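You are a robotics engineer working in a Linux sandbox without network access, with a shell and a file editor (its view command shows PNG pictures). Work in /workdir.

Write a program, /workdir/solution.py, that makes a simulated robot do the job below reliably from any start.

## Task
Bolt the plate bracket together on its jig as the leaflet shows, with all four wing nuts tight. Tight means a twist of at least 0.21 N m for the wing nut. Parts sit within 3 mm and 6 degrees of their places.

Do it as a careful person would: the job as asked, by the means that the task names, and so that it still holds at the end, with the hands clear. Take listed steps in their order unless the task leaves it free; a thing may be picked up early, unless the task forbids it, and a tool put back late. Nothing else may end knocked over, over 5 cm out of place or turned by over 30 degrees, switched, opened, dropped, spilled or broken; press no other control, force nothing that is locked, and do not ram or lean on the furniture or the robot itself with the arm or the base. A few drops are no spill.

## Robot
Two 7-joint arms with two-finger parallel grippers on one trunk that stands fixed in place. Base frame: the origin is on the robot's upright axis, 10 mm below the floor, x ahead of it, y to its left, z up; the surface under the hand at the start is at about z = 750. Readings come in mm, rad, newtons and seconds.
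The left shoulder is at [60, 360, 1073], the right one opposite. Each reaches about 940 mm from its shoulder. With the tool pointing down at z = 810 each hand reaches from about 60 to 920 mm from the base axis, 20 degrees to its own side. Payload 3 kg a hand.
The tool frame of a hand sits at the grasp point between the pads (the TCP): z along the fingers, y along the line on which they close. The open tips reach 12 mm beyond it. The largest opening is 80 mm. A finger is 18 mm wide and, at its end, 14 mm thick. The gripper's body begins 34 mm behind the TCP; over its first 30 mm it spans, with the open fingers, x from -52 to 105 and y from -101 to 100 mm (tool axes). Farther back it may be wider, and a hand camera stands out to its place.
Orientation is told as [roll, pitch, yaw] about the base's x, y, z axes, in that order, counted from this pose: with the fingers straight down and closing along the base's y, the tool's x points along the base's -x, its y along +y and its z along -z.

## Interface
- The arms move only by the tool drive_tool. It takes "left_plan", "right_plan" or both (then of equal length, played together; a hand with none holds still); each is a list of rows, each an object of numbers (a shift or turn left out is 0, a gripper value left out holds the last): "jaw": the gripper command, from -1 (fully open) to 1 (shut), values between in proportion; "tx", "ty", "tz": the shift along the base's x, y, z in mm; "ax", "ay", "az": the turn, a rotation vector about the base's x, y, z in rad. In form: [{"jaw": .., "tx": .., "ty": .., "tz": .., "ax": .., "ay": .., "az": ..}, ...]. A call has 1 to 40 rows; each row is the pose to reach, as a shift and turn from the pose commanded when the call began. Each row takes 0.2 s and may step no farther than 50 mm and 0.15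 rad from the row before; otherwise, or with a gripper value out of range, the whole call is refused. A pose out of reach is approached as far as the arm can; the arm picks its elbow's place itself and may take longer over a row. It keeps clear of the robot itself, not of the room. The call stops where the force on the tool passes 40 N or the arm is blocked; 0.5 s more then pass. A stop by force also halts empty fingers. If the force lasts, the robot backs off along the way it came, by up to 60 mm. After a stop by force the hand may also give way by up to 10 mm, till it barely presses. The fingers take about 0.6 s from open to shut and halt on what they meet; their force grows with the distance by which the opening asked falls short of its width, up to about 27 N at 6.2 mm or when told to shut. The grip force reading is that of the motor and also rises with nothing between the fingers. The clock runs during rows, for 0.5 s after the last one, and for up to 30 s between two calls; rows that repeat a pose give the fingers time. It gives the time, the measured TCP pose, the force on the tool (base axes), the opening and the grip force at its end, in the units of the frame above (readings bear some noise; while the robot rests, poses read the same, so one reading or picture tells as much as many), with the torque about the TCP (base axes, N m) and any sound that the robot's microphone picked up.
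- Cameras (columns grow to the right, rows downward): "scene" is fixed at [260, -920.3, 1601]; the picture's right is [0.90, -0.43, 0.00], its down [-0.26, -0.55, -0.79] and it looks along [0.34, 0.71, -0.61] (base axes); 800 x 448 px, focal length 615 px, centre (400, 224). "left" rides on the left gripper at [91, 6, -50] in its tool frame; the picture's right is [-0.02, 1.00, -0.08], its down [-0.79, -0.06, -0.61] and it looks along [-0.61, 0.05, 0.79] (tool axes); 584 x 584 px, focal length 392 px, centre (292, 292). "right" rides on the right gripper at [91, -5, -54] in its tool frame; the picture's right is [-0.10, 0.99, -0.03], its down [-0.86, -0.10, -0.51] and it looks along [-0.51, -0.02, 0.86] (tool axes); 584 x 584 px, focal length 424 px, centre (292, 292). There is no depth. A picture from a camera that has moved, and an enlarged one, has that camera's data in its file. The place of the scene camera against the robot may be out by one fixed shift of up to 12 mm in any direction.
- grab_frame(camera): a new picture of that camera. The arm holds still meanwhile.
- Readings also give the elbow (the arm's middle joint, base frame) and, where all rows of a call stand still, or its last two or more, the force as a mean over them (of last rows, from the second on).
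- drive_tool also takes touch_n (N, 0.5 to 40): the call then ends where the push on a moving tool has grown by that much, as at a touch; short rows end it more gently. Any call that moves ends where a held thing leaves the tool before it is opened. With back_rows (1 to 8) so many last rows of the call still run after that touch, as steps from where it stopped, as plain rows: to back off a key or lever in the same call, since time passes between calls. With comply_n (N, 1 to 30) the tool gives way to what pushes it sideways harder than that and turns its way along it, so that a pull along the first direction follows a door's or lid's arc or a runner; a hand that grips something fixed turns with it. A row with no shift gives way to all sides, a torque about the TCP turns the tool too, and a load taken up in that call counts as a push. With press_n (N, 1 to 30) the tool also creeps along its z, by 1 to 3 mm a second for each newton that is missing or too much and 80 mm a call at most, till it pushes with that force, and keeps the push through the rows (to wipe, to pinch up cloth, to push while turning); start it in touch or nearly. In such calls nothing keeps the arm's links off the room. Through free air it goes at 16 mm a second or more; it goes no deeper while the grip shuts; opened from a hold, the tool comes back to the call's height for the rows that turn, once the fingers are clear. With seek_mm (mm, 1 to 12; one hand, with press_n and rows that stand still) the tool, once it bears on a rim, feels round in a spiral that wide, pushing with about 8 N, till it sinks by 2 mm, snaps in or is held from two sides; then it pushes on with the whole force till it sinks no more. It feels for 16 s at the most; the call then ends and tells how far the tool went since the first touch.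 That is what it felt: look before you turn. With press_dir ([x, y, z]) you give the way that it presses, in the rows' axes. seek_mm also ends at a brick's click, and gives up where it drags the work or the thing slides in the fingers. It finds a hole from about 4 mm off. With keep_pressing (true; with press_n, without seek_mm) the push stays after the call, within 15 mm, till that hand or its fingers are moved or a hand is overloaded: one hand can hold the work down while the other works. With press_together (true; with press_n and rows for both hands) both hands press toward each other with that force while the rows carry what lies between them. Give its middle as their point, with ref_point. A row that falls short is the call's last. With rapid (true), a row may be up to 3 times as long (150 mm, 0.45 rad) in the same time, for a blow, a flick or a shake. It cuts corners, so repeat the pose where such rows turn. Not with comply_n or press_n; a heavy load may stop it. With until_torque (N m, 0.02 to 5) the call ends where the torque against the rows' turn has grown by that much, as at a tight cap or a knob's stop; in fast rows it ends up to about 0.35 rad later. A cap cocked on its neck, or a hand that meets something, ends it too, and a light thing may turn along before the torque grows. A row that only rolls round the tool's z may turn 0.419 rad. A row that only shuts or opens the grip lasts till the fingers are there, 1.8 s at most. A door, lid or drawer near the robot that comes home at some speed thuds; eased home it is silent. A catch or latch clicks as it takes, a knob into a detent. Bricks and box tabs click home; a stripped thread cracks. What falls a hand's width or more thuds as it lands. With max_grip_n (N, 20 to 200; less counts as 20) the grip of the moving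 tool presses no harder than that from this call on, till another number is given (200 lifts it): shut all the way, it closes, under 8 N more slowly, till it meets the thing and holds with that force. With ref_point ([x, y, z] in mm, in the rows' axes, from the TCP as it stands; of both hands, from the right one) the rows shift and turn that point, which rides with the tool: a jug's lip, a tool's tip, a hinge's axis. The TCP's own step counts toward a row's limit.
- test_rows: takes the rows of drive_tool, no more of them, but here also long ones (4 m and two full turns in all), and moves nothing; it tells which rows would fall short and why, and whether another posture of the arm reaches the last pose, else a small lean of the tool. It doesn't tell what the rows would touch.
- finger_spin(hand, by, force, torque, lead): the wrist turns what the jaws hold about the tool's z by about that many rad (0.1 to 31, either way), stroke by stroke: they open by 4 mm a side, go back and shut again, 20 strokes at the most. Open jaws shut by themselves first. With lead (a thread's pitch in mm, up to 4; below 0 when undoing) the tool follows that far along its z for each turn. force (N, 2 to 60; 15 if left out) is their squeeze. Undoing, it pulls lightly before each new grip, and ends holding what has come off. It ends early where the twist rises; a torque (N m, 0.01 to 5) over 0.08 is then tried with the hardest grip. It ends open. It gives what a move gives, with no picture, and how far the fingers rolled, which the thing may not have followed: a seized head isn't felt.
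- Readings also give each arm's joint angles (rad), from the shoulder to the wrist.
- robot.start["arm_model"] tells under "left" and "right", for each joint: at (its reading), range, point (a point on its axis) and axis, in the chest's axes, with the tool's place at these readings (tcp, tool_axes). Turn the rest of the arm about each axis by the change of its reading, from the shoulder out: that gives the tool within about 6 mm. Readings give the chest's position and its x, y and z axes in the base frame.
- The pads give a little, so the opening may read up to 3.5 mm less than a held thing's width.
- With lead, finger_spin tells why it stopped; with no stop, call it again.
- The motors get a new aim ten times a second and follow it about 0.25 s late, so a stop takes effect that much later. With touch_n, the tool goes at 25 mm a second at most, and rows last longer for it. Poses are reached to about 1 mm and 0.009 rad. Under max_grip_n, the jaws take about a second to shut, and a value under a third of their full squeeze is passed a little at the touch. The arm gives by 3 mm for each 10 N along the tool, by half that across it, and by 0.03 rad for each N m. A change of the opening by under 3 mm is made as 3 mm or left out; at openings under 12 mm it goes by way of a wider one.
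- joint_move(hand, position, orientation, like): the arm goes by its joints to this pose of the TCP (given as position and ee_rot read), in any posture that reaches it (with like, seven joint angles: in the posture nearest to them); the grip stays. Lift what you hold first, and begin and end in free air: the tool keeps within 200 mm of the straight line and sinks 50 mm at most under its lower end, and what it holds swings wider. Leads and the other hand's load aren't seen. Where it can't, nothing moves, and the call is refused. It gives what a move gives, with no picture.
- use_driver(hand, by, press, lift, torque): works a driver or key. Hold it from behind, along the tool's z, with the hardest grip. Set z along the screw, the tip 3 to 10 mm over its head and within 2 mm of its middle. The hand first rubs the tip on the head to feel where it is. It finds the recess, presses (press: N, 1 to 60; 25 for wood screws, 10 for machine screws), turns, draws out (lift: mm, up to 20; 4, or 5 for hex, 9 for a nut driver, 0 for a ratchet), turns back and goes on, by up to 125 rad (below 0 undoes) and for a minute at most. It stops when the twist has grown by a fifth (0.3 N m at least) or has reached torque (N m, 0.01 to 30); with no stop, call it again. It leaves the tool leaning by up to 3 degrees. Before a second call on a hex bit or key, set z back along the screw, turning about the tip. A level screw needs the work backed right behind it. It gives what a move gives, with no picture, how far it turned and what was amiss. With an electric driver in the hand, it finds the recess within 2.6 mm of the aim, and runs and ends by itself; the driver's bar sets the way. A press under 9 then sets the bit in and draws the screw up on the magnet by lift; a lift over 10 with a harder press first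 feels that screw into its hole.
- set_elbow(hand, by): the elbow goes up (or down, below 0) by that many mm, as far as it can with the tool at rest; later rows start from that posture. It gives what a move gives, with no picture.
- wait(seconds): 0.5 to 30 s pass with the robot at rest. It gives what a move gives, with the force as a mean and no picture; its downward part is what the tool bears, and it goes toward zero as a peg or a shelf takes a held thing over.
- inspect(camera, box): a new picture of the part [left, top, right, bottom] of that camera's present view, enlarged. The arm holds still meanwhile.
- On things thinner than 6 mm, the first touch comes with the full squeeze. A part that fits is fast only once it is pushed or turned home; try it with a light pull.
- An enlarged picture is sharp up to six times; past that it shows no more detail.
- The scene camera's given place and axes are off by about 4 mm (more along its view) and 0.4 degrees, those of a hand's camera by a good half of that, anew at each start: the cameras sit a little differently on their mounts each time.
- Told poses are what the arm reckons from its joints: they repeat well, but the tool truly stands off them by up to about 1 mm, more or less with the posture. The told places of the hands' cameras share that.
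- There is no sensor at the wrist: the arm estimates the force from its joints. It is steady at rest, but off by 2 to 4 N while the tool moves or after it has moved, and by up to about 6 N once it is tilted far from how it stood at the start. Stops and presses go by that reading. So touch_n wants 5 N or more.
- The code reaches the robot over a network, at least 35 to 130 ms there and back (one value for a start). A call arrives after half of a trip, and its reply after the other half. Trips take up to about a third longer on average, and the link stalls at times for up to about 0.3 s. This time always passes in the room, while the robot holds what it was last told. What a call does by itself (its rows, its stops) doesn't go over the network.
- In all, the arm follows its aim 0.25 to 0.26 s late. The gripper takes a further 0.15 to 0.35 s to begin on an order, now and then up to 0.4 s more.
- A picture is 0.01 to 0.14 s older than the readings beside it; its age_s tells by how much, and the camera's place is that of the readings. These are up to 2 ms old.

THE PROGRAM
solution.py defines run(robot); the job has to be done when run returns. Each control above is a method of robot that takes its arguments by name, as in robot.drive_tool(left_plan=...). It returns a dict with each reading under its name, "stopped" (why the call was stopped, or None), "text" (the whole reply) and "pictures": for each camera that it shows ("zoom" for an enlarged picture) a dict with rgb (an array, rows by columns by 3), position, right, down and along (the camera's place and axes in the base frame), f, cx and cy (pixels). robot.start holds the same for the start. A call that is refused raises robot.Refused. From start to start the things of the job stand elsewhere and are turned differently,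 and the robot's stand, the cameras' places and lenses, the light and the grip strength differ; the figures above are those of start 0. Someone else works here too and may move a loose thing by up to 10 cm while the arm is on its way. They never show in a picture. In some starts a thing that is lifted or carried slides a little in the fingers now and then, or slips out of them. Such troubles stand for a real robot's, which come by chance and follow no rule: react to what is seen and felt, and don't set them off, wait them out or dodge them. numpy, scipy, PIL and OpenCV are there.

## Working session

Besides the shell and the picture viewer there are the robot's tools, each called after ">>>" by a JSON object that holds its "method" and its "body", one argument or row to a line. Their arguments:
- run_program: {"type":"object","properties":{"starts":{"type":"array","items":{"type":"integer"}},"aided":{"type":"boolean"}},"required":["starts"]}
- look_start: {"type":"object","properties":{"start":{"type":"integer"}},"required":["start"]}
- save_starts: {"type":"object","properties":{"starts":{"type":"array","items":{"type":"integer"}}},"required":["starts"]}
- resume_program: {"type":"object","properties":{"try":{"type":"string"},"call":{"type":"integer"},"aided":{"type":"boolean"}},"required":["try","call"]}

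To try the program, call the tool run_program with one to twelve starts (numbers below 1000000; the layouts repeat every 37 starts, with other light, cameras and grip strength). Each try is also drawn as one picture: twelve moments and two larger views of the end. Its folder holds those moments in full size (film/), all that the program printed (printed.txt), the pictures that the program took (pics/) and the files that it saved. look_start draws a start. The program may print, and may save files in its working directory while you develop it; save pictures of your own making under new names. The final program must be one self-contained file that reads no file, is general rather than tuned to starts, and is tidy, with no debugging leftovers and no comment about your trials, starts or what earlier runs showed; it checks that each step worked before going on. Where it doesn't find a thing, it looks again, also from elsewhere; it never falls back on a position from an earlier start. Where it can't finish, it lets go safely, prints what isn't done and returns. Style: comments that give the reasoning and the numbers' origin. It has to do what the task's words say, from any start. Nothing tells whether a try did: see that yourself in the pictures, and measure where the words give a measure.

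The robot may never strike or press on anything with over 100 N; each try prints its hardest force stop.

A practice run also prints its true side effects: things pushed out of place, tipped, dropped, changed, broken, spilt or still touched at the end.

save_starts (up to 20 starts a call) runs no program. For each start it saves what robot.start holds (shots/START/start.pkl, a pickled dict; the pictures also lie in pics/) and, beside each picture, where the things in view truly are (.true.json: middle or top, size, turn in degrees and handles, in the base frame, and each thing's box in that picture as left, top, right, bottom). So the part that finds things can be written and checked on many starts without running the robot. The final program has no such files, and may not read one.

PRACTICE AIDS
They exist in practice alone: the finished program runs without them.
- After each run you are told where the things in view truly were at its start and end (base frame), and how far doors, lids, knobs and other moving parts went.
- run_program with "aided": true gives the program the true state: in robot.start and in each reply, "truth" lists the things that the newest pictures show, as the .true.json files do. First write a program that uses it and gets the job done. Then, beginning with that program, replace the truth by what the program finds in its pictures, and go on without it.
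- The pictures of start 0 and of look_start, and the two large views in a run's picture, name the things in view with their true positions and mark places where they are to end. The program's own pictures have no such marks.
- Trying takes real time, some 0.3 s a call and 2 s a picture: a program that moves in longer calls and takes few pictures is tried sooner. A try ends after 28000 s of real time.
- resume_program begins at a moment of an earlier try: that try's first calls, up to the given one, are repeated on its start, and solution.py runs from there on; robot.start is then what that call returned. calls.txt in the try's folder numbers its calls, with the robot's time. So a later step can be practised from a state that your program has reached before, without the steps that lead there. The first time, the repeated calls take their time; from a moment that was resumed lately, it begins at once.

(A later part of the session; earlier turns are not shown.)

```bash
cd /workdir && ls runs | tail -20 && for s in 115 121 89 47 52; do echo "== $s"; grep -h 'TRIAL\|TIPPED\|!!' runs/034_start$s/log.txt | cut -c1-200; done; cat extra.py
```

```text
032_start115
032_start118
032_start119
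032_start120
032_start121
032_start38
032_start45
032_start47
032_start89
033_start115
033_start121
033_start47
033_start52
033_start84
033_start89
034_start115
034_start121
034_start47
034_start52
034_start89
== 115
 105  210.1  !! Trying the fingers didn't take the wing nut as planned
 124  243.8  TRIAL 90 s17 w8/8.0 => 2
 143  286.6  TRIAL 90 s-17 w8/7.6 => 122
 163  331.7  TRIAL 88 s-17 w8/7.6 => 1
 182  372.9  TRIAL 121 s1 w32/31.4 => 90
 200  405.0  TRIAL 90 s-17 w8/8.0 => 2
 213  434.3  !! Trying the left arm fell short of a pose
 233  467.3  !! Trying the left arm fell short of a pose
 253  500.1  !! Trying the left arm fell short of a pose
 273  532.5  !! Trying the left arm fell short of a pose
 293  565.2  !! Trying the left arm fell short of a pose
 313  597.7  !! Trying the left arm fell short of a pose
 333  630.2  !! Trying the left arm fell short of a pose
 353  663.2  !! Trying the left arm fell short of a pose
 373  696.0  !! Trying the left arm fell short of a pose
 393  728.0  !! Trying the left arm fell short of a pose
 413  760.2  !! Trying the left arm fell short of a pose
 433  792.2  !! Trying the left arm fell short of a pose
 453  825.4  !! Trying the left arm fell short of a pose
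 473  857.0  !! Trying the left arm fell short of a pose
 493  888.8  !! Trying the left arm fell short of a pose
 513  920.7  !! Trying the left arm fell short of a pose
 533  952.7  !! Trying the left arm fell short of a pose
 553  984.5  !! Trying the left arm fell short of a pose
 573 1016.6  !! Trying the left arm fell short of a pose
 593 1048.4  !! Trying the left arm fell short of a pose
 613 1080.3  !! Trying the left arm fell short of a pose
 633 1112.4  !! Trying the left arm fell short of a pose
 653 1144.9  !! Trying the left arm fell short of a pose
 673 1176.9  !! Trying the left arm fell short of a pose
 693 1208.6  !! Trying the left arm fell short of a pose
 713 1240.1  !! Trying the left arm fell short of a pose
 733 1271.6  !! Trying the left arm fell short of a pose
 753 1303.2  !! Trying the left arm fell short of a pose
 773 1334.4  !! Trying the left arm fell short of a pose
 793 1365.7  !! Trying the left arm fell short of a pose
 813 1397.6  !! Trying the left arm fell short of a pose
 833 1429.1  !! Trying the left arm fell short of a pose
 853 1460.8  !! Trying the left arm fell short of a pose
 873 1492.2  !! Trying the left arm fell short of a pose
 881 1502.3  !! The bracket is bolted together, with all four wing nuts tight.
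 883 1508.4  !! fitted 0 real 1108 MB 411
== 121
 104  195.6  !! Trying the wing nut isn't where it was let go
 127  245.1  TRIAL 90 s17 w8/7.8 => 2
 146  284.2  TRIAL 90 s-17 w8/7.8 => 0
 162  325.5  !! Trying the left arm fell short of a pose
 182  359.2  !! Trying the left arm fell short of a pose
 202  391.7  !! Trying the left arm fell short of a pose
 222  424.1  !! Trying the left arm fell short of a pose
 242  457.0  !! Trying the left arm fell short of a pose
 262  490.1  !! Trying the left arm fell short of a pose
 282  522.9  !! Trying the left arm fell short of a pose
 302  555.8  !! Trying the left arm fell short of a pose
 322  588.4  !! Trying the left arm fell short of a pose
 342  621.1  !! Trying the left arm fell short of a pose
 362  653.8  !! Trying the left arm fell short of a pose
 382  686.6  !! Trying the left arm fell short of a pose
 402  719.4  !! Trying the left arm fell short of a pose
 422  752.4  !! Trying the left arm fell short of a pose
 442  786.8  !! Trying the left arm fell short of a pose
 462  819.7  !! Trying the left arm fell short of a pose
 482  853.5  !! Trying the left arm fell short of a pose
 502  887.8  !! Trying the left arm fell short of a pose
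 522  920.5  !! Trying the left arm fell short of a pose
 542  953.2  !! Trying the left arm fell short of a pose
 562  986.0  !! Trying the left arm fell short of a pose
 582 1019.0  !! Trying the left arm fell short of a pose
 602 1051.6  !! Trying the left arm fell short of a pose
 622 1084.3  !! Trying the left arm fell short of a pose
 642 1117.0  !! Trying the left arm fell short of a pose
 662 1149.7  !! Trying the left arm fell short of a pose
 682 1182.4  !! Trying the left arm fell short of a pose
 702 1215.5  !! Trying the left arm fell short of a pose
 722 1248.5  !! Trying the left arm fell short of a pose
 742 1281.1  !! Trying the left arm fell short of a pose
 762 1313.7  !! Trying the left arm fell short of a pose
 782 1346.3  !! Trying the left arm fell short of a pose
 802 1378.8  !! Trying the left arm fell short of a pose
 822 1411.8  !! Trying the left arm fell short of a pose
 842 1444.5  !! Trying the left arm fell short of a pose
 862 1476.8  !! Trying the left arm fell short of a pose
 882 1509.7  !! Trying the left arm fell short of a pose
 890 1520.4  !! The bracket is bolted together, with all four wing nuts tight.
 892 1526.5  !! fitted 0 real 1103 MB 408
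== 89
 114  213.6  !! Trying the fingers didn't take the wing nut as planned
 136  265.9  TRIAL 90 s-17 w8/8.0 => 2
 154  299.2  TRIAL 89 s-17 w8/8.0 => 3
 172  339.8  TIPPED 90
 192  390.7  TRIAL 90 s-17 w8/8.0 => 2
 199  411.6  !! Trying the wing nut isn't as it was seen
 204  418.9  !! Trying no wing nut is where one was seen
 225  454.1  TIPPED 89
 243  486.6  TRIAL 90 s18 w8/8.0 => 4
 265  528.3  TIPPED 121
 284  571.8  TRIAL 121 s0 w32/31.5 => 90
 305  619.5  TRIAL 89 s-17 w8/8.0 => 3
 322  652.5  TIPPED 91
 343  700.4  TRIAL 90 s-17 w8/8.0 => 2
 361  742.6  TIPPED 122
 380  791.7  TRIAL 119 s-0 w32/31.5 => 90
 399  834.6  TRIAL 90 s-18 w8/7.8 => 2
 419  873.1  TIPPED 122
 437  909.1  TRIAL 122 s-0 w32/31.5 => 90
 456  946.1  TRIAL 90 s-17 w8/8.0 => 2
 474  979.2  TIPPED 89
 496 1037.7  TRIAL 90 s17 w8/8.0 => 2
 517 1087.0  TIPPED 121
 536 1122.6  TRIAL 122 s1 w8/7.8 => 121
 555 1159.0  TRIAL 121 s-0 w32/31.5 => 90
 573 1191.9  TRIAL 89 s17 w8/8.0 => 3
 590 1227.0  TIPPED 122
 610 1273.3  TRIAL 121 s-2 w32/31.5 => 90
 628 1310.1  TRIAL 90 s19 w8/7.8 => 2
 647 1350.1  TIPPED 122
 665 1385.9  TRIAL 121 s-0 w32/31.5 => 90
 687 1447.8  TRIAL 90 s-17 w8/8.0 => 3
 706 1496.7  TIPPED 122
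 726 1544.8  TRIAL 121 s-0 w32/31.5 => 90
 726 1544.8  !! The bracket is bolted together, with all four wing nuts tight.
 728 1550.6  !! fitted 0 real 1195 MB 400
== 47
 107  216.0  TRIAL 89 s-1 w8/8.2 => 4
 125  256.1  TRIAL 89 s17 w8/8.2 => 2
 141  302.7  !! Trying the left arm fell short of a pose
 143  306.3  !! Not finished: the left arm fell short of a pose. Parts still to fit: {'bolt': 4, 'plate': 2, 'liner': 1, 'spacer': 4, 'washer': 4, 'wing nut': 4}. Wing nuts tight: 0 of 4.
 149  314.0  !! fitted 0 real 277 MB 371
== 52
 149  274.8  !! Trying the fingers didn't take the wing nut as planned
 168  310.8  TRIAL 90 s-17 w8/7.8 => 1
 186  349.1  TRIAL 87 s-17 w8/7.6 => 1
 203  383.5  TIPPED 91
 225  443.8  TRIAL 90 s-17 w8/7.8 => 2
 248  516.1  TIPPED 122
 267  563.9  TRIAL 122 s-0 w32/31.4 => 90
 286  610.5  TRIAL 91 s18 w8/8.1 => 2
 305  649.9  TIPPED 121
 325  697.1  TRIAL 122 s1 w32/31.4 => 90
 343  729.7  TRIAL 90 s-17 w8/8.1 => 3
 365  774.7  TIPPED 121
 384  818.9  TRIAL 122 s1 w32/31.4 => 90
 405  871.2  TRIAL 89 s-18 w8/7.8 => 3
 422  903.5  TIPPED 90
 433  934.7  !! Trying the fingers didn't take the wing nut as planned
 452  976.3  TRIAL 90 s18 w8/7.8 => 3
 469 1008.5  TIPPED 121
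 487 1047.6  TRIAL 122 s-0 w32/31.4 => 90
 506 1083.7  TRIAL 90 s17 w8/8.1 => 3
 523 1116.0  TIPPED 91
 543 1163.7  TRIAL 90 s18 w8/7.8 => 1
 562 1205.7  TIPPED 122
 580 1243.2  TRIAL 122 s-0 w32/31.4 => 90
 599 1290.1  TRIAL 90 s-17 w8/8.1 => 3
 617 1324.7  TIPPED 89
 637 1371.4  TRIAL 90 s-17 w8/8.1 => 2
 655 1408.2  TIPPED 90
 673 1443.5  TRIAL 90 s-17 w8/7.6 => 4
 693 1486.1  TIPPED 121
 711 1522.0  TRIAL 122 s-0 w32/31.4 => 90
 711 1522.0  !! The bracket is bolted together, with all four wing nuts tight.
 713 1529.6  !! fitted 0 real 1145 MB 384
NV=2
def trial(j,part,variant):
    pl=Planner(j.bench,j.arms,part,shift(0,30,50))
    if part.upright:
        j.locate(j.nearest_arm(part.middle),part)
        G=[g for g in grips(part,j.arms,pl.relief,DODGES[0]) if FIT in g.uses]
        if not G or G[0].cost>1.5: part.stuck=True;return False
        g=G[0];arm=g.arm;j.pick(part,g)
        pt=[p for c,p in pl.spots if np.linalg.norm((p-arm.shoulder)[:2])<720][0]
        opts=[shift(pt+UP)@NUT.resting(yaw@turn(g.tool[:3,1]*s*54*DEG)@part.pose)@inverse(arm.hold) for yaw in YAWS for s in (1,-1)]
        tool=min(opts,key=lambda t:arm.strain(t)+crowding(pl.relief,t,t[None,:3,3]))
        j.travel(arm,tool);j.lower(arm,tool);j.let_go(arm)
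        seen=j.bench.identify(arm.look(part.middle,50),part.middle,[NUT])
        if seen: j.bench.settle(part,seen.pose);part.eye=seen.eye
        else: j.bench.strike(part)
        log('TIPPED %.0f'%(tilt(part.pose)/DEG));return False
    m=pl.move(j.arms,(STAND,))
    if m.grip is None or m.grip.cost>2.5: part.stuck=True;return False
    arm=m.grip.arm;j.locate(arm,part)
    pl=Planner(j.bench,j.arms,part,shift(0,30,50));m=pl.move([arm],(STAND,))
    if m.grip is None: part.stuck=not part.upright;return False
    g=m.grip
    t=tilt(part.pose);slope=np.arcsin(part.pose[2,0]);j.pick(part,g);w=arm.width;j.set_down(pl,arm,STAND)
    log('TRIAL %.0f s%.0f w%.0f/%.1f => %.0f'%(t/DEG,slope/DEG,g.width,w,tilt(part.pose)/DEG));return True
D.grasp={}
_read=Arm.read
def read(a,r): D.grasp[a.side]=r[a.side+'_grasp_force'];return _read(a,r)
Arm.read=read
def work(j):
    j.persist(j.find_bench,3);n=0;k=0
    while D.sim<1500:
        try:
            if not j.bench.searched: j.survey(SHEETS,j.bench.last_loss);j.survey(SMALL_PARTS,j.bench.last_loss);j.bench.searched=True
            N=[p for p in j.bench.loose if p.kind is NUT and not p.stuck]
            N=[p for p in N if not p.upright] or N
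            if not N: return
            k+=1;n+=trial(j,N[(n//NV)%len(N)],n%NV)
        except j.troubles as e:
            print('Trying',e);j.empty_hands()
Job.work=work
```

```bash
cd /workdir && wc -l src/* && cat src/a_base.py src/b_shape.py src/c_kit.py src/d_view.py src/e_arm.py
```

```text
    84 src/a_base.py
    89 src/b_shape.py
   154 src/c_kit.py
   292 src/d_view.py
   183 src/e_arm.py
   201 src/f_bench.py
   280 src/g_plan.py
   284 src/h_look.py
   272 src/i_job.py
   199 src/j_run.py
  2038 total
import collections
import contextlib
import copy
import functools
import itertools

import cv2
import numpy as np
from scipy.optimize import least_squares, linprog
from scipy.spatial.transform import Rotation

# ---------------------------------------------------------------------------
# Poses: 4x4 matrices in the base frame, mm and rad.
# ---------------------------------------------------------------------------

UP = np.array([0.0, 0.0, 1.0])
DEG = np.pi / 180


def shift(x, y=None, z=None):
    pose = np.eye(4)
    pose[:3, 3] = x if y is None else (x, y, z)
    return pose


def turn(x, y=None, z=None):
    pose = np.eye(4)
    pose[:3, :3] = cv2.Rodrigues(np.array(x if y is None else (x, y, z), float))[0]
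    return pose


def inverse(pose):
    back = np.eye(4)
    back[:3, :3] = pose[:3, :3].T
    back[:3, 3] = -pose[:3, :3].T @ pose[:3, 3]
    return back


def apply(pose, points):
    return np.asarray(points, float) @ pose[:3, :3].T + pose[:3, 3]


def rotvec(pose):
    return Rotation.from_matrix(pose[:3, :3]).as_rotvec()


def placed(pose, point):
    """The pose's orientation at another point."""
    pose = pose.copy()
    pose[:3, 3] = point
    return pose


def about(point, rotation):
    """The motion that turns things about a point."""
    return shift(point) @ rotation @ shift(-np.asarray(point))


def unit(vector):
    return vector / np.maximum(np.linalg.norm(vector, axis=-1, keepdims=True), 1e-9)


def wrap(angle, period=2 * np.pi):
    return (angle + period / 2) % period - period / 2


def heading(vector):
    return np.arctan2(vector[1], vector[0])


def tilt(pose):
    return np.arccos(np.clip(pose[2, 2], -1, 1))


def aligning(a, b):
    """The shortest turn that takes direction a to direction b."""
    axis = np.cross(a, b)
    return turn(unit(axis) * np.arctan2(np.linalg.norm(axis), np.dot(a, b)))


DOWN = turn(0, np.pi, 0)  # fingers straight down, hand camera on the robot's side
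YAWS = [turn(0, 0, k * 15 * DEG) for k in range(24)]


# ---------------------------------------------------------------------------
# Shapes: unions of convex solids, with the edges that a camera can see.
# ---------------------------------------------------------------------------

def ring(radius, z, corners=24, x=0.0, y=0.0):
    angles = np.arange(corners) * 2 * np.pi / corners
    return np.c_[x + radius * np.cos(angles), y + radius * np.sin(angles), np.full(corners, z)]


def oblong(half_x, half_y, z, radius=0.0, x=0.0, y=0.0):
    """A rectangle, its corners rounded by the radius."""
    points = []
    for quarter, (sx, sy) in enumerate(((1, 1), (-1, 1), (-1, -1), (1, -1))):
        for angle in (quarter + np.linspace(0, 1, 5 if radius else 1)) * np.pi / 2:
            points.append((x + sx * (half_x - radius) + radius * np.cos(angle),
                           y + sy * (half_y - radius) + radius * np.sin(angle), z))
    return np.array(points)


def prism(outline, height):
    return outline, outline + height * UP


def block(xs, ys, zs):
    return prism(oblong(np.ptp(xs) / 2, np.ptp(ys) / 2, min(zs), 0, np.mean(xs), np.mean(ys)), np.ptp(zs))


class Shape:
    """Solids are pairs of outlines joined corner by corner. Rims are outlines
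    drawn on a face (the mouths of holes), each with that face's normal."""

    def __init__(self, solids, rims=(), spacing=0.8):
        self.solids, self.spacing = solids, spacing
        self.planes = []
        edges = []
        for low, high in solids:
            middle = (low.mean(0) + high.mean(0)) / 2
            low_next, high_next = np.roll(low, -1, 0), np.roll(high, -1, 0)
            sides = unit(np.cross(low_next - low, high - low))
            sides *= np.sign(np.sum(sides * (low - middle), 1))[:, None]
            cap = unit(np.cross(low, low_next).sum(0))
            cap *= np.sign(cap @ (high[0] - middle))
            self.planes.append((np.vstack([sides, cap, -cap]),
                                np.r_[np.sum(sides * low, 1), cap @ high[0], -cap @ low[0]]))
            for i, side in enumerate(sides):
                edges += [(low[i], low_next[i], side, -cap), (high[i], high_next[i], side, cap),
                          (low[i], high[i], side, sides[i - 1])]
        for outline, normal in rims:
            edges += [(a, b, normal, np.zeros(3)) for a, b in zip(outline, np.roll(outline, -1, 0))]
        samples = []
        for a, b, one, other in edges:
            count = max(1, round(np.linalg.norm(b - a) / spacing))
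            samples += [(a + (b - a) * (k + 0.5) / count, unit(b - a), one, other) for k in range(count)]
        self.points, self.tangents, self.one, self.other = np.array(samples).transpose(1, 0, 2)
        self.sharp = np.sum(self.one * self.other, 1) < np.cos(40 * DEG)
        self.corners = np.vstack([np.vstack(solid) for solid in solids])
        self.middle = (self.corners.min(0) + self.corners.max(0)) / 2
        self.radius = np.linalg.norm(self.corners - self.middle, axis=1).max()

    def hides(self, points, eye):
        """Which points have a solid between them and the eye (all in the shape's frame)."""
        hidden = np.zeros(len(points), bool)
        for normals, offsets in self.planes:
            room = offsets - 0.03 - points @ normals.T  # shrunk, so that no edge hides itself
            rate = (eye - points) @ normals.T
            crossing = room / np.where(np.abs(rate) < 1e-9, 1e-9, rate)
            hidden |= np.where(rate < 0, crossing, 0).max(1) < np.where(rate < 0, 1, crossing).min(1)
        return hidden

    def distance(self, points):
        """A lower bound of each point's distance from the shape; below 0 inside."""
        return np.min([(points @ normals.T - offsets).max(1) for normals, offsets in self.planes], 0)

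    def edges(self, pose, eye):
        """Points and tangents of the outline and the creases seen from the eye."""
        eye = apply(inverse(pose), eye)
        one = np.sum((eye - self.points) * self.one, 1) > 0
        other = np.sum((eye - self.points) * self.other, 1) > 0
        seen = np.flatnonzero((one ^ other) | (self.sharp & one & other))
        seen = seen[~self.hides(self.points[seen], eye)]
        # Edges seen end-on would crowd into a few pixels and count many times over.
        cells = np.round(unit(self.points[seen] - eye) * np.linalg.norm(self.middle - eye) / (0.7 * self.spacing))
        seen = seen[np.sort(np.unique(cells @ (1, 1e4, 1e8), return_index=True)[1])]
        return apply(pose, self.points[seen]), self.tangents[seen] @ pose[:3, :3].T

    def ragged(self, pose):
        return False


# ---------------------------------------------------------------------------
# The kit, measured in close-up pictures. A part's frame has its origin in the
# middle of its foot and z up as it is assembled. The board's frame lies on the
# board's top under the middle of the jig, y along the row of sockets.
# ---------------------------------------------------------------------------

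HEX = 1 / np.sqrt(3)  # a hexagon's corner radius for each mm across its flats
STATIONS = (-90.0, -30.0, 30.0, 90.0)  # sockets along the jig, holes along the plates
TABLE = -9.0
TABLE_EDGE = -255.0
TABLE_END = 580.0
JIG_TOP = 10.0
SOCKET_TOP = 21.6
SOCKET_FLOOR = 17.8
REST_TOP = 14.0
PEG_TOP = 9.7
BOLT_LENGTH = 38.8
PITCH = 1.0  # of an M6 thread
PEGS = [shift(-86, -170 - 58 * k, 0) for k in range(4)]
WOOD_RINGS = [shift(55, -170 - 58 * k, 0) for k in range(4)]
CRADLES = [shift(-136, 0, REST_TOP)] + [shift(-40, y, REST_TOP) @ turn(0, 0, np.pi / 2) for y in (200, 310)]
RESTS = [cradle @ shift(0, y, -REST_TOP) for cradle in CRADLES for y in (-60, 60)]  # two bear each sheet
LABEL = oblong(9, 60, 0, 0, -210.5)
SLOT_RIMS = [oblong(2.5, 15, 3, 2.4, x, y) for x in (-17, 17) for y in (-60, 60)]
WING = np.array([(4, 1.1), (10.9, 3.3), (16.1, 11.1), (15.3, 14.8), (13.4, 16.5), (9.1, 15.9), (4, 6.1)])


def tube(radius, bore, height):
    """The solid and the two rims of a bored cylinder."""
    return [prism(ring(radius, 0), height)], [(ring(bore, 0), -UP), (ring(bore, height), UP)]


def sheet(thickness, slots):
    holes = [ring(3.6, thickness, 24, 0, y) for y in STATIONS]
    return Shape([prism(oblong(28, 104, 0, 9), thickness)], [(rim, UP) for rim in holes + slots], 2.0)


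def wing_nut():
    hub, rims = tube(6.5, 3.25, 8.0)
    wings = [tuple(np.c_[side * WING[:, 0], np.full(len(WING), y), WING[:, 1]] for y in (-1.27, 1.27))
             for side in (1, -1)]
    return Shape(hub + wings, rims)


def bolt_end(length, radius=3.0):
    """The chamfered end of a bolt's shank, as far as it stands out."""
    chamfer = ring(radius, BOLT_LENGTH + 2 - radius)
    return [(ring(radius, BOLT_LENGTH - length), chamfer), (chamfer, ring(2, BOLT_LENGTH))]


class BoltShape(Shape):
    """A camera sees into a lying bolt's thread: the outline is ragged, and slimmer on average."""

    def __init__(self):
        head = [prism(ring(10 * HEX, 0, 6), 3.9)]
        super().__init__(head + bolt_end(BOLT_LENGTH - 3.9))
        self.slim = Shape(head + bolt_end(BOLT_LENGTH - 3.9, 2.7))

    def ragged(self, pose):
        return abs(pose[2, 2]) < 0.8

    def edges(self, pose, eye):
        return self.slim.edges(pose, eye) if self.ragged(pose) else super().edges(pose, eye)

    @staticmethod
    def thread(pose, eye):
        """Points all over the shank, and the way that the thread runs there."""
        across = np.tile(unit(np.cross(pose[:3, 2], pose[:3, 3] - eye)), (70, 1))
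        axis = apply(pose, np.outer(np.linspace(6, BOLT_LENGTH - 2, 70), UP))
        return axis + np.resize((-1.6, 0, 1.6), (70, 1)) * across, across


def leaflet():
    """A card that leans back, with the frame and the dark panel that are printed on it."""
    lean = turn(0, -60 * DEG, 0)
    drawn = [oblong(133, 205, 0, 0, 141), oblong(34, 92.5, 0, 0, 46, -102.5)]
    return Shape([tuple(apply(lean, face) for face in block((0, 305), (-214, 214), (-1, 0)))],
                 [(apply(lean, outline), lean[:3, 2]) for outline in drawn], 6)


BOARD = Shape([block((-225, 104), (-389, 389), (TABLE, 0))], [(LABEL, UP)], 2)
JIG = Shape([block((-45, 45), (-120, 120), (0, JIG_TOP))]
            + [prism(ring(10.4, JIG_TOP, 24, 0, y), SOCKET_TOP - JIG_TOP) for y in STATIONS], spacing=4)
SOCKET = Shape([prism(ring(10.4, JIG_TOP), SOCKET_TOP - JIG_TOP)], [(ring(10.6 * HEX, SOCKET_TOP, 6), UP)], 0.6)
WOOD_RING = Shape(*tube(11, 6.5, 5))
PEG = Shape([prism(ring(5.3, 0), PEG_TOP), prism(ring(2.3, PEG_TOP), 2)])
REST = Shape([block((-24, 24), (-5, 5), (0, REST_TOP))])
LEAFLET = leaflet()
SLOTS = Shape([prism(rim, 0.01) for rim in SLOT_RIMS], spacing=2)
BOLT_TIP = Shape(bolt_end(6), spacing=0.4)
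# Bolt and washer are of one metal, so the bolt's end alone is hard to make out on it.
BOLT_IN_WASHER = Shape(bolt_end(6.4) + [prism(ring(9, BOLT_LENGTH - 8), 1.6)], [(ring(3.3, BOLT_LENGTH - 6.4), UP)], 0.5)


class Kind:
    """A kind of part: how many there are, in how many turns about its axis it looks the
    same (24 for round), and how else it can lie or lean, as (tilt, roll) in degrees."""

    def __init__(self, name, shape, count, fold, lying=(), leaning=()):
        self.name, self.shape, self.count, self.fold = name, shape, count, fold
        self.height = shape.corners[:, 2].max()
        yaws = [turn(0, 0, yaw * DEG) for yaw in np.arange(0, 360, 7.5 if self.height > 30 else 15)]
        self.standing = [self.resting(yaw) for yaw in YAWS[:24 // fold]]
        self.lying, self.leaning = ([self.resting(yaw @ turn(0, lean * DEG, 0) @ turn(0, 0, roll * DEG))
                                     for lean, roll in attitudes for yaw in yaws] for attitudes in (lying, leaning))
        self.steady_tilts = np.array([0] + [lean * DEG for lean, _ in lying])

    def rests_level(self, pose, slack=8):
        """Whether the part could stay in this attitude on a level top, give or take so many degrees."""
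        return np.abs(self.steady_tilts - tilt(pose)).min() < slack * DEG

    def resting(self, attitude):
        """The pose with its middle over the origin and its lowest point on z = 0."""
        pose = placed(attitude, 0) @ shift(-self.shape.middle)
        return shift(0, 0, -apply(pose, self.shape.corners)[:, 2].min()) @ pose


BOLT = Kind("bolt", BoltShape(), 4, 6, [(93.4, 30)], [(lean, 30) for lean in (20, 45, 70, 116, 140, 165)])
PLATE = Kind("plate", sheet(3, SLOT_RIMS), 2, 2)
LINER = Kind("liner", sheet(5, []), 1, 2)
SPACER = Kind("spacer", Shape(*tube(9, 3.5, 16)), 4, 24, [(90, 0)], [(lean, 0) for lean in range(15, 90, 15)])
WASHER = Kind("washer", Shape(*tube(9, 3.3, 1.6)), 4, 24, [], [(lean, 0) for lean in range(15, 75, 15)])
NUT = Kind("wing nut", wing_nut(), 4, 2,  # it rests on its hub and one wing, both wings, or the wings alone
           [(90, 73), (90, 90), (90, 107), (120, 90), (180, 0)],
           itertools.product(range(20, 161, 28), range(0, 180, 30)))
SHEETS, SMALL_PARTS = (PLATE, LINER), (BOLT, SPACER, WASHER, NUT)

# A part that is there has about 0.85 of its edges borne out; clutter seldom gives more than 0.45.
HINTED, SEEN, SURE = 0.38, 0.5, 0.72


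class Part:
    def __init__(self, kind, pose, support, eye=None):
        self.kind, self.shape, self.pose, self.support = kind, kind.shape, pose, support
        self.eye = eye  # as long as it has been seen from one place only
        self.seat = None  # once it is fitted
        self.staged = False  # set down by the robot where it is easy to take
        self.failed_grips = []
        self.stuck = False  # no way to move it was found

    @property
    def middle(self):
        return apply(self.pose, self.shape.middle)

    @property
    def certain(self):
        """Whether one view is proof enough of it."""
        return self.support > SURE and self.kind.rests_level(self.pose)

    @property
    def upright(self):
        return tilt(self.pose) < 25 * DEG or self.kind in (PLATE, LINER, WASHER)


# ---------------------------------------------------------------------------
# Seeing. Colours and light change and bright metal mirrors its surroundings,
# so things are found by their edges: those are crisp, while shadows and the
# wood's grain are soft.
# ---------------------------------------------------------------------------

def crisp_gradients(image):
    """Colour gradients along columns and rows, less their smooth part."""
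    band = cv2.GaussianBlur(image, (0, 0), 1.0) - cv2.GaussianBlur(image, (0, 0), 4.0)
    return cv2.Sobel(band, -1, 1, 0, scale=1 / 8), cv2.Sobel(band, -1, 0, 1, scale=1 / 8)


def sample(image, pixels):
    pixels = (pixels - 0.5).astype(np.float32)  # a pixel's middle is half a pixel in
    return cv2.remap(image, pixels[..., 0], pixels[..., 1], cv2.INTER_LINEAR, borderMode=cv2.BORDER_REPLICATE)


def camera_pose(picture):
< truncated lines 357-534 >
... across in (sideways, unit(np.cross(tangents, points - self.eye))))
        shares = share + (borne - share) @ seen / np.maximum(every.sum(0), 1)  # hidden edges count as average
        return np.max(self.with_thread((shares.mean() + shares.min()) / 2, shape, pose, np.zeros((1, 3))))

    def allows(self, shape, pose):
        """Whether a small part is all in the picture, isn't seen edge-on (any two lines look like
        that) and has few edges on it that aren't its own. Only a bolt has more: its thread."""
        inside = np.zeros(self.rgb.shape[:2], np.uint8)
        self.fill(inside, shape.solids, pose)
        stray = inside.copy()
        self.trace(stray, shape, pose, 1, 0)
        edges = self.strong_edges
        plain = stray[edges].sum() <= 0.35 * cv2.dilate(inside, np.ones((5, 5), np.uint8))[edges].sum()
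        return (self.frames(self.project(apply(pose, shape.corners))).all() and (plain or shape is BOLT.shape)
                and inside.sum() * self.pixel_size(pose[:3, 3]) ** 2 > 100)


def edge_equations(view, shape, pose, reach):
    """Weighted equations for a small shift and turn of the shape about its middle."""
    points, sideways, offsets = view.edge_offsets(shape, pose, reach)
    found = np.isfinite(offsets)
    points, sideways, offsets = points[found], sideways[found], offsets[found]
    noise = max(reach / 3, 0.5 * view.pixel_size(pose[:3, 3]))
    weights = 1 / np.sqrt(noise ** 2 + offsets ** 2) / 3  # neighbours' errors are alike: 9 count as one
    return points, sideways * weights[:, None], offsets * weights


def fit(views, shape, guess, doubt, reach=2.0):
    """Move the shape's edges onto the pictures' edges. The doubt is that of the guess:
    three shifts and three turns in the base's axes. Gives the pose and its support."""
    pose, moved = guess, np.zeros(6)
    stiffness = np.diag(1 / np.square(doubt))
    for width in np.repeat(np.geomspace(reach, 0.3, 4), 2):
        middle = apply(pose, shape.middle)
        normal, pull = stiffness.copy(), -stiffness @ moved
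        for view in views:
            points, sideways, offsets = edge_equations(view.smoothed(shape, pose), shape, pose, width)
            rows = np.c_[sideways, np.cross(points - middle, sideways)]
            normal += rows.T @ rows
            pull += rows.T @ offsets
        step = np.linalg.solve(normal, pull)
        moved += step
        pose = shift(step[:3]) @ about(middle, turn(step[3:])) @ pose
    return pose, np.mean([view.support(shape, pose) for view in views])


def grid(reach, step, axes=(0, 1)):
    """Shifts that fill a square or a cube along the axes."""
    line = np.arange(-int(reach / step), int(reach / step) + 1) * step
    shifts = np.zeros((len(line) ** len(axes), 3))
    shifts[:, axes] = list(itertools.product(line, repeat=len(axes)))
    return shifts


def search(views, shape, guesses, shifts, doubt, slack=1.0, tries=4):
    """The best fit among the guessed poses, each tried at all the shifts."""
    ranked = []
    for guess in guesses:
        likeness = sum(view.likeness(shape, guess, shifts, slack) for view in views)
        ranked.append((likeness.max(), shift(shifts[likeness.argmax()]) @ guess))
    ranked.sort(key=lambda entry: -entry[0])
    return max((fit(views, shape, guess, doubt, 1.5 * slack) for _, guess in ranked[:tries]),
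               key=lambda result: result[1])


def tumble(views, shape, pose, doubt, spans):
    """Fit a part that may lean on something: try attitudes up to each span (rad) from the best one so far."""
    best = fit(views, shape, pose, doubt, 1)
    for span in spans:
        while best[1] < SURE:
            middle = apply(best[0], shape.middle)
            guesses = [about(middle, turn(angles)) @ best[0]
                       for angles in itertools.product(np.linspace(-span, span, 5), repeat=3)]
            slack = np.sqrt(span * shape.radius / 11)
            other = search(views, shape, guesses, slack * grid(3, 1, range(1 + len(views))), doubt, slack)
            if other[1] < best[1] + 0.03:
                break
            best = other
    return best


def calibrate(views, shape, sightings):
    """Find the error of a camera's told mount from one landmark's pose as each view has
    it: all lines of sight must meet in one point. Gives the correction and that point."""
    rays = [unit(apply(inverse(view.pose) @ pose, shape.corners.max(0) * UP)) for view, pose in zip(views, sightings)]
    point = np.mean([apply(pose, shape.corners.max(0) * UP) for pose in sightings], 0)

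    def misfit(x):
        correction = shift(x[:3]) @ turn(x[3:6])
        misses = [np.cross(ray, apply(inverse(view.pose @ correction), x[6:])) for view, ray in zip(views, rays)]
        # Readings are steady to 0.1 mm; the mount is told to a few mm and 0.25 degrees.
        return np.r_[np.ravel(misses) / 0.15, x[:3] / 4, x[3:6] / 0.004]

    result = least_squares(misfit, np.r_[np.zeros(6), point], loss="soft_l1", f_scale=2)
    return shift(result.x[:3]) @ turn(result.x[3:6]), result.x[6:], result.fun[:-6] * 0.15


# ---------------------------------------------------------------------------
# An arm and its hand. The hand's solids follow the robot's data sheet.
# ---------------------------------------------------------------------------

def skin(solids, spacing):
    """Points that cover the faces of four-sided solids."""
    points = []
    for low, high in solids:
        counts = [int(np.ceil(np.linalg.norm(corner - low[0]) / spacing)) + 1 for corner in (low[1], low[3], high[0])]
        shares = np.array(list(itertools.product(*[np.linspace(0, 1, count) for count in counts])))
        u, v, w = shares[((shares == 0) | (shares == 1)).any(1)].T[:, :, None]
        points.append(sum(share * (face[0] + u * (face[1] - face[0]) + v * (face[3] - face[0]))
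                          for share, face in ((1 - w, low), (w, high))))
    return np.vstack(points)


FINGERTIP = 12.0  # beyond the TCP
PAD = 9.0  # half a finger's width
AIM_STEP = np.array([0.8] * 3 + [0.0087] * 3)  # the smallest shifts and turns that the arm makes
FINGER = Shape([block((-PAD, PAD), (0, 14), (-6, FINGERTIP)),
                (oblong(11, 6, -36, 0, 0, 21), oblong(10, 4, -6, 0, 0, 11.5))], spacing=50)
FINGER_SKIN = np.vstack([skin(FINGER.solids[:1], 3), skin(FINGER.solids[1:], 5)])
BODY_SKIN = np.vstack([skin([block((-31, 31), (-101, 101), (-100, -34)),  # the gripper's body
                             block((-52, -31), (-18, 18), (-85, -40)),  # its plug
                             block((72, 113), (-26, 26), (-85, -48))], 8),  # the camera
                       skin([block((-48, 48), (-48, 48), (-250, -100))], 16)])  # the wrist


@functools.lru_cache(None)
def finger_skin(opening):
    points = FINGER_SKIN + (0, opening / 2, 0)
    return np.vstack([points, points * (-1, -1, 1)])


SHUT_TIPS = finger_skin(0)[finger_skin(0)[:, 2] == FINGERTIP]


class Setback(Exception):
    """A step went wrong; it may work after another look."""


class Arm:
    def __init__(self, robot, side):
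        self.robot, self.side = robot, side
        self.read(robot.start)
        self.aim = self.pose  # the commanded pose, which the rows count from
        model = robot.start["arm_model"][side]
        self.shoulder = np.add(model["point"][0], robot.start["chest position"])
        self.roll_range = np.sort(np.array(model["range"][6]) * (1 if side == "left" else -1))
        self.wound_back = self.roll_range[1] - 0.8  # the roll from which nuts are turned
        self.easy_posture = model["at"]
        picture = robot.start["pictures"].get(side) or robot.grab_frame(camera=side)["pictures"][side]
        self.mount = inverse(self.pose) @ camera_pose(picture)
        self.focal, self.picture_size = picture["f"], len(picture["rgb"])
        self.correction = np.eye(4)  # of the camera's told mount
        self.stations = {}  # the sockets' poses as this arm's joints reckon them
        self.overview = self.jig_seen = None  # its place to look at the whole jig from, and the jig as seen from there
        self.idle_torques = []  # readings about the vertical with nothing to resist
        self.load = self.grip = self.hold = None  # the part in the hand, how it was taken, its pose in the tool's frame

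    def read(self, reply):
        self.pose = shift(reply[self.side + "_position"])
        self.pose[:3, :3] = Rotation.from_euler("xyz", reply[self.side + "_ee_rot"]).as_matrix() @ DOWN[:3, :3]
        self.force = np.array(reply[self.side + "_wrist_force"])
        self.torque = np.array(reply[self.side + "_torque"])
        self.width = reply[self.side + "_width"]
        self.joints = np.array(reply[self.side + "_joint angles"])
        return reply["stopped"]

    def bearing(self, point):
        return heading(point - self.shoulder)

    def attitude(self, pose):
        """The tool's lean from the vertical (a rotation vector) and its roll about
        its own axis, counted from the arm's bearing as the last joint counts it."""
        lean = aligning(-UP, pose[:3, 2])
        roll = heading(-(inverse(lean) @ pose)[:3, 0]) - self.bearing(pose[:3, 3])
        return rotvec(lean), wrap(roll - self.roll_range.mean()) + self.roll_range.mean()

    @property
    def roll(self):
        return self.attitude(self.aim)[1]

    def posed(self, point, lean=(0, 0, 0), roll=0.0):
        return shift(point) @ turn(lean) @ turn(0, 0, self.bearing(point) + roll) @ DOWN

    def strain(self, pose):
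        """0 for a pose that the arm takes with ease, about 1 for each joint near its limit,
        infinite beyond. The wrist lies 207 mm behind the TCP and 88 mm beside the tool's
        axis; upper arm and forearm span 719 mm. Close by, the forearm hangs steeply,
        and the wrist can't bend the tool outward past it."""
        along = pose[:3, 2]
        span = pose[:3, 3] - 207 * along - self.shoulder
        stretch = np.linalg.norm(span - 88 * unit(span - (span @ along) * along))
        roll = self.attitude(pose)[1]
        spare_roll = min(roll - self.roll_range[0], self.roll_range[1] - roll)
        outward = np.arcsin(along[:2] @ unit(span[:2]))
        if not 240 < stretch < 712 or spare_roll < 0.25 or outward > np.interp(stretch, (300, 700), (10, 50)) * DEG:
            return np.inf
        return np.interp(stretch, (240, 330, 670, 712), (1, 0, 0, 1)) + np.interp(spare_roll, (0.25, 0.8), (1, 0))

    def effort(self, pose):
        """The seconds that it takes to get to a pose."""
        return max(np.linalg.norm(pose[:3, 3] - self.aim[:3, 3]) / 200, abs(self.attitude(pose)[1] - self.roll) / 0.7)

    def drive(self, poses, opening=None, stride=45.0, swing=0.14, rest=0, **options):
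        """Go through the poses in rows of at most stride (mm) and swing (rad), then
        stand still for so many rows. Gives why the arm was stopped, or None."""
        path = [self.aim]
        for pose in poses:
            start = path[-1]
            way, angle = pose[:3, 3] - start[:3, 3], rotvec(pose @ inverse(start))
            count = int(max(1, np.ceil(np.linalg.norm(way) / stride), np.ceil(np.linalg.norm(angle) / swing)))
            path += [placed(turn(angle * share) @ start, start[:3, 3] + way * share)
                     for share in np.arange(1, count + 1) / count]
        path = path[1:] + path[-1:] * rest
        for first in range(0, len(path), 40):
            part = path[first:first + 40]
            rows = [dict(zip(("tx", "ty", "tz", "ax", "ay", "az"),
                             np.r_[pose[:3, 3] - self.aim[:3, 3], rotvec(pose @ inverse(self.aim))].tolist()))
                    for pose in part]
            if opening is not None:
                rows[0]["jaw"] = float(1 - opening / 40)
            stopped = self.read(self.robot.drive_tool(**{self.side + "_plan": rows}, **options))
            self.aim = self.pose if stopped else part[-1]
            if stopped:
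                return stopped
        return None

    def error(self, pose):
        return np.r_[pose[:3, 3] - self.pose[:3, 3], rotvec(pose @ inverse(self.pose))]

    def settle_at(self, pose, via=()):
        """Come as near to a pose in free air as the arm's steps allow; the aim keeps the correction."""
        stopped = self.drive([*via, pose], stride=12, rest=2)
        miss = self.error(pose)[:3]
        if not stopped and np.abs(miss[:2]).max() > 0.6:
            stopped = self.drive([shift(miss * (np.abs(miss) > 0.6)) @ pose], rest=2)
        return stopped

    def spin(self, angle, sink=0.0, step=0.4, opening=None, **options):
        """Roll about the tool's axis, clockwise as seen from above, and sink by so many mm meanwhile."""
        shares = np.linspace(0, 1, 2 + int(abs(angle) / step))[1:]
        poses = [shift(0, 0, -sink * share) @ self.aim @ turn(0, 0, angle * share) for share in shares]
        try:
            return self.drive(poses, opening, swing=0.41, rest=2, **options)
        except self.robot.Refused:  # only rows that the robot counts as pure rolls may be so long
            return self.drive(poses, opening, rest=2, **options)

    @property
    def twisted(self):
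        """Near its base the arm may swing its shoulder half round, and then works at its joints' limits."""
        return np.abs(self.joints[[0, 2]]).max() > 1.8

    def untwist(self):
        orientation = Rotation.from_matrix((self.aim @ DOWN)[:3, :3]).as_euler("xyz")
        with contextlib.suppress(self.robot.Refused):
            self.read(self.robot.joint_move(hand=self.side, position=self.aim[:3, 3].tolist(),
                                            orientation=orientation.tolist(), like=self.easy_posture))

    def set_opening(self, opening):
        self.drive([self.aim], opening, rest=2)

    def outline(self):
        """Points of the hand and its load, in the tool's frame."""
        load = [apply(self.hold, self.load.shape.corners)] if self.load else []
        return np.vstack([BODY_SKIN, finger_skin(round(self.width)), *load])

    def fingers(self):
        return [(FINGER, self.pose @ turn(0, 0, angle) @ shift(0, self.width / 2, 0)) for angle in (0, np.pi)]

    def look(self, points, margin):
        """An enlarged picture of the points with a margin (mm) round them."""
        local = apply(inverse(self.pose @ self.mount @ self.correction), np.atleast_2d(points))
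        pixels = self.picture_size / 2 + self.focal * local[:, :2] / local[:, 2:]
        side = np.ptp(pixels, axis=0).max() + 2 * margin * self.focal / local[:, 2].min()
        side = int(np.clip(side, self.picture_size / 6, self.picture_size))  # sharp up to six times
        corner = np.clip((pixels.min(0) + pixels.max(0) - side) / 2, 0, self.picture_size - side).astype(int)
        picture = self.robot.inspect(camera=self.side, box=np.r_[corner, corner + side].tolist())["pictures"]["zoom"]
        return View(picture["rgb"], picture["f"], (picture["cx"], picture["cy"]),
                    camera_pose(picture) @ self.correction, self.fingers())
```

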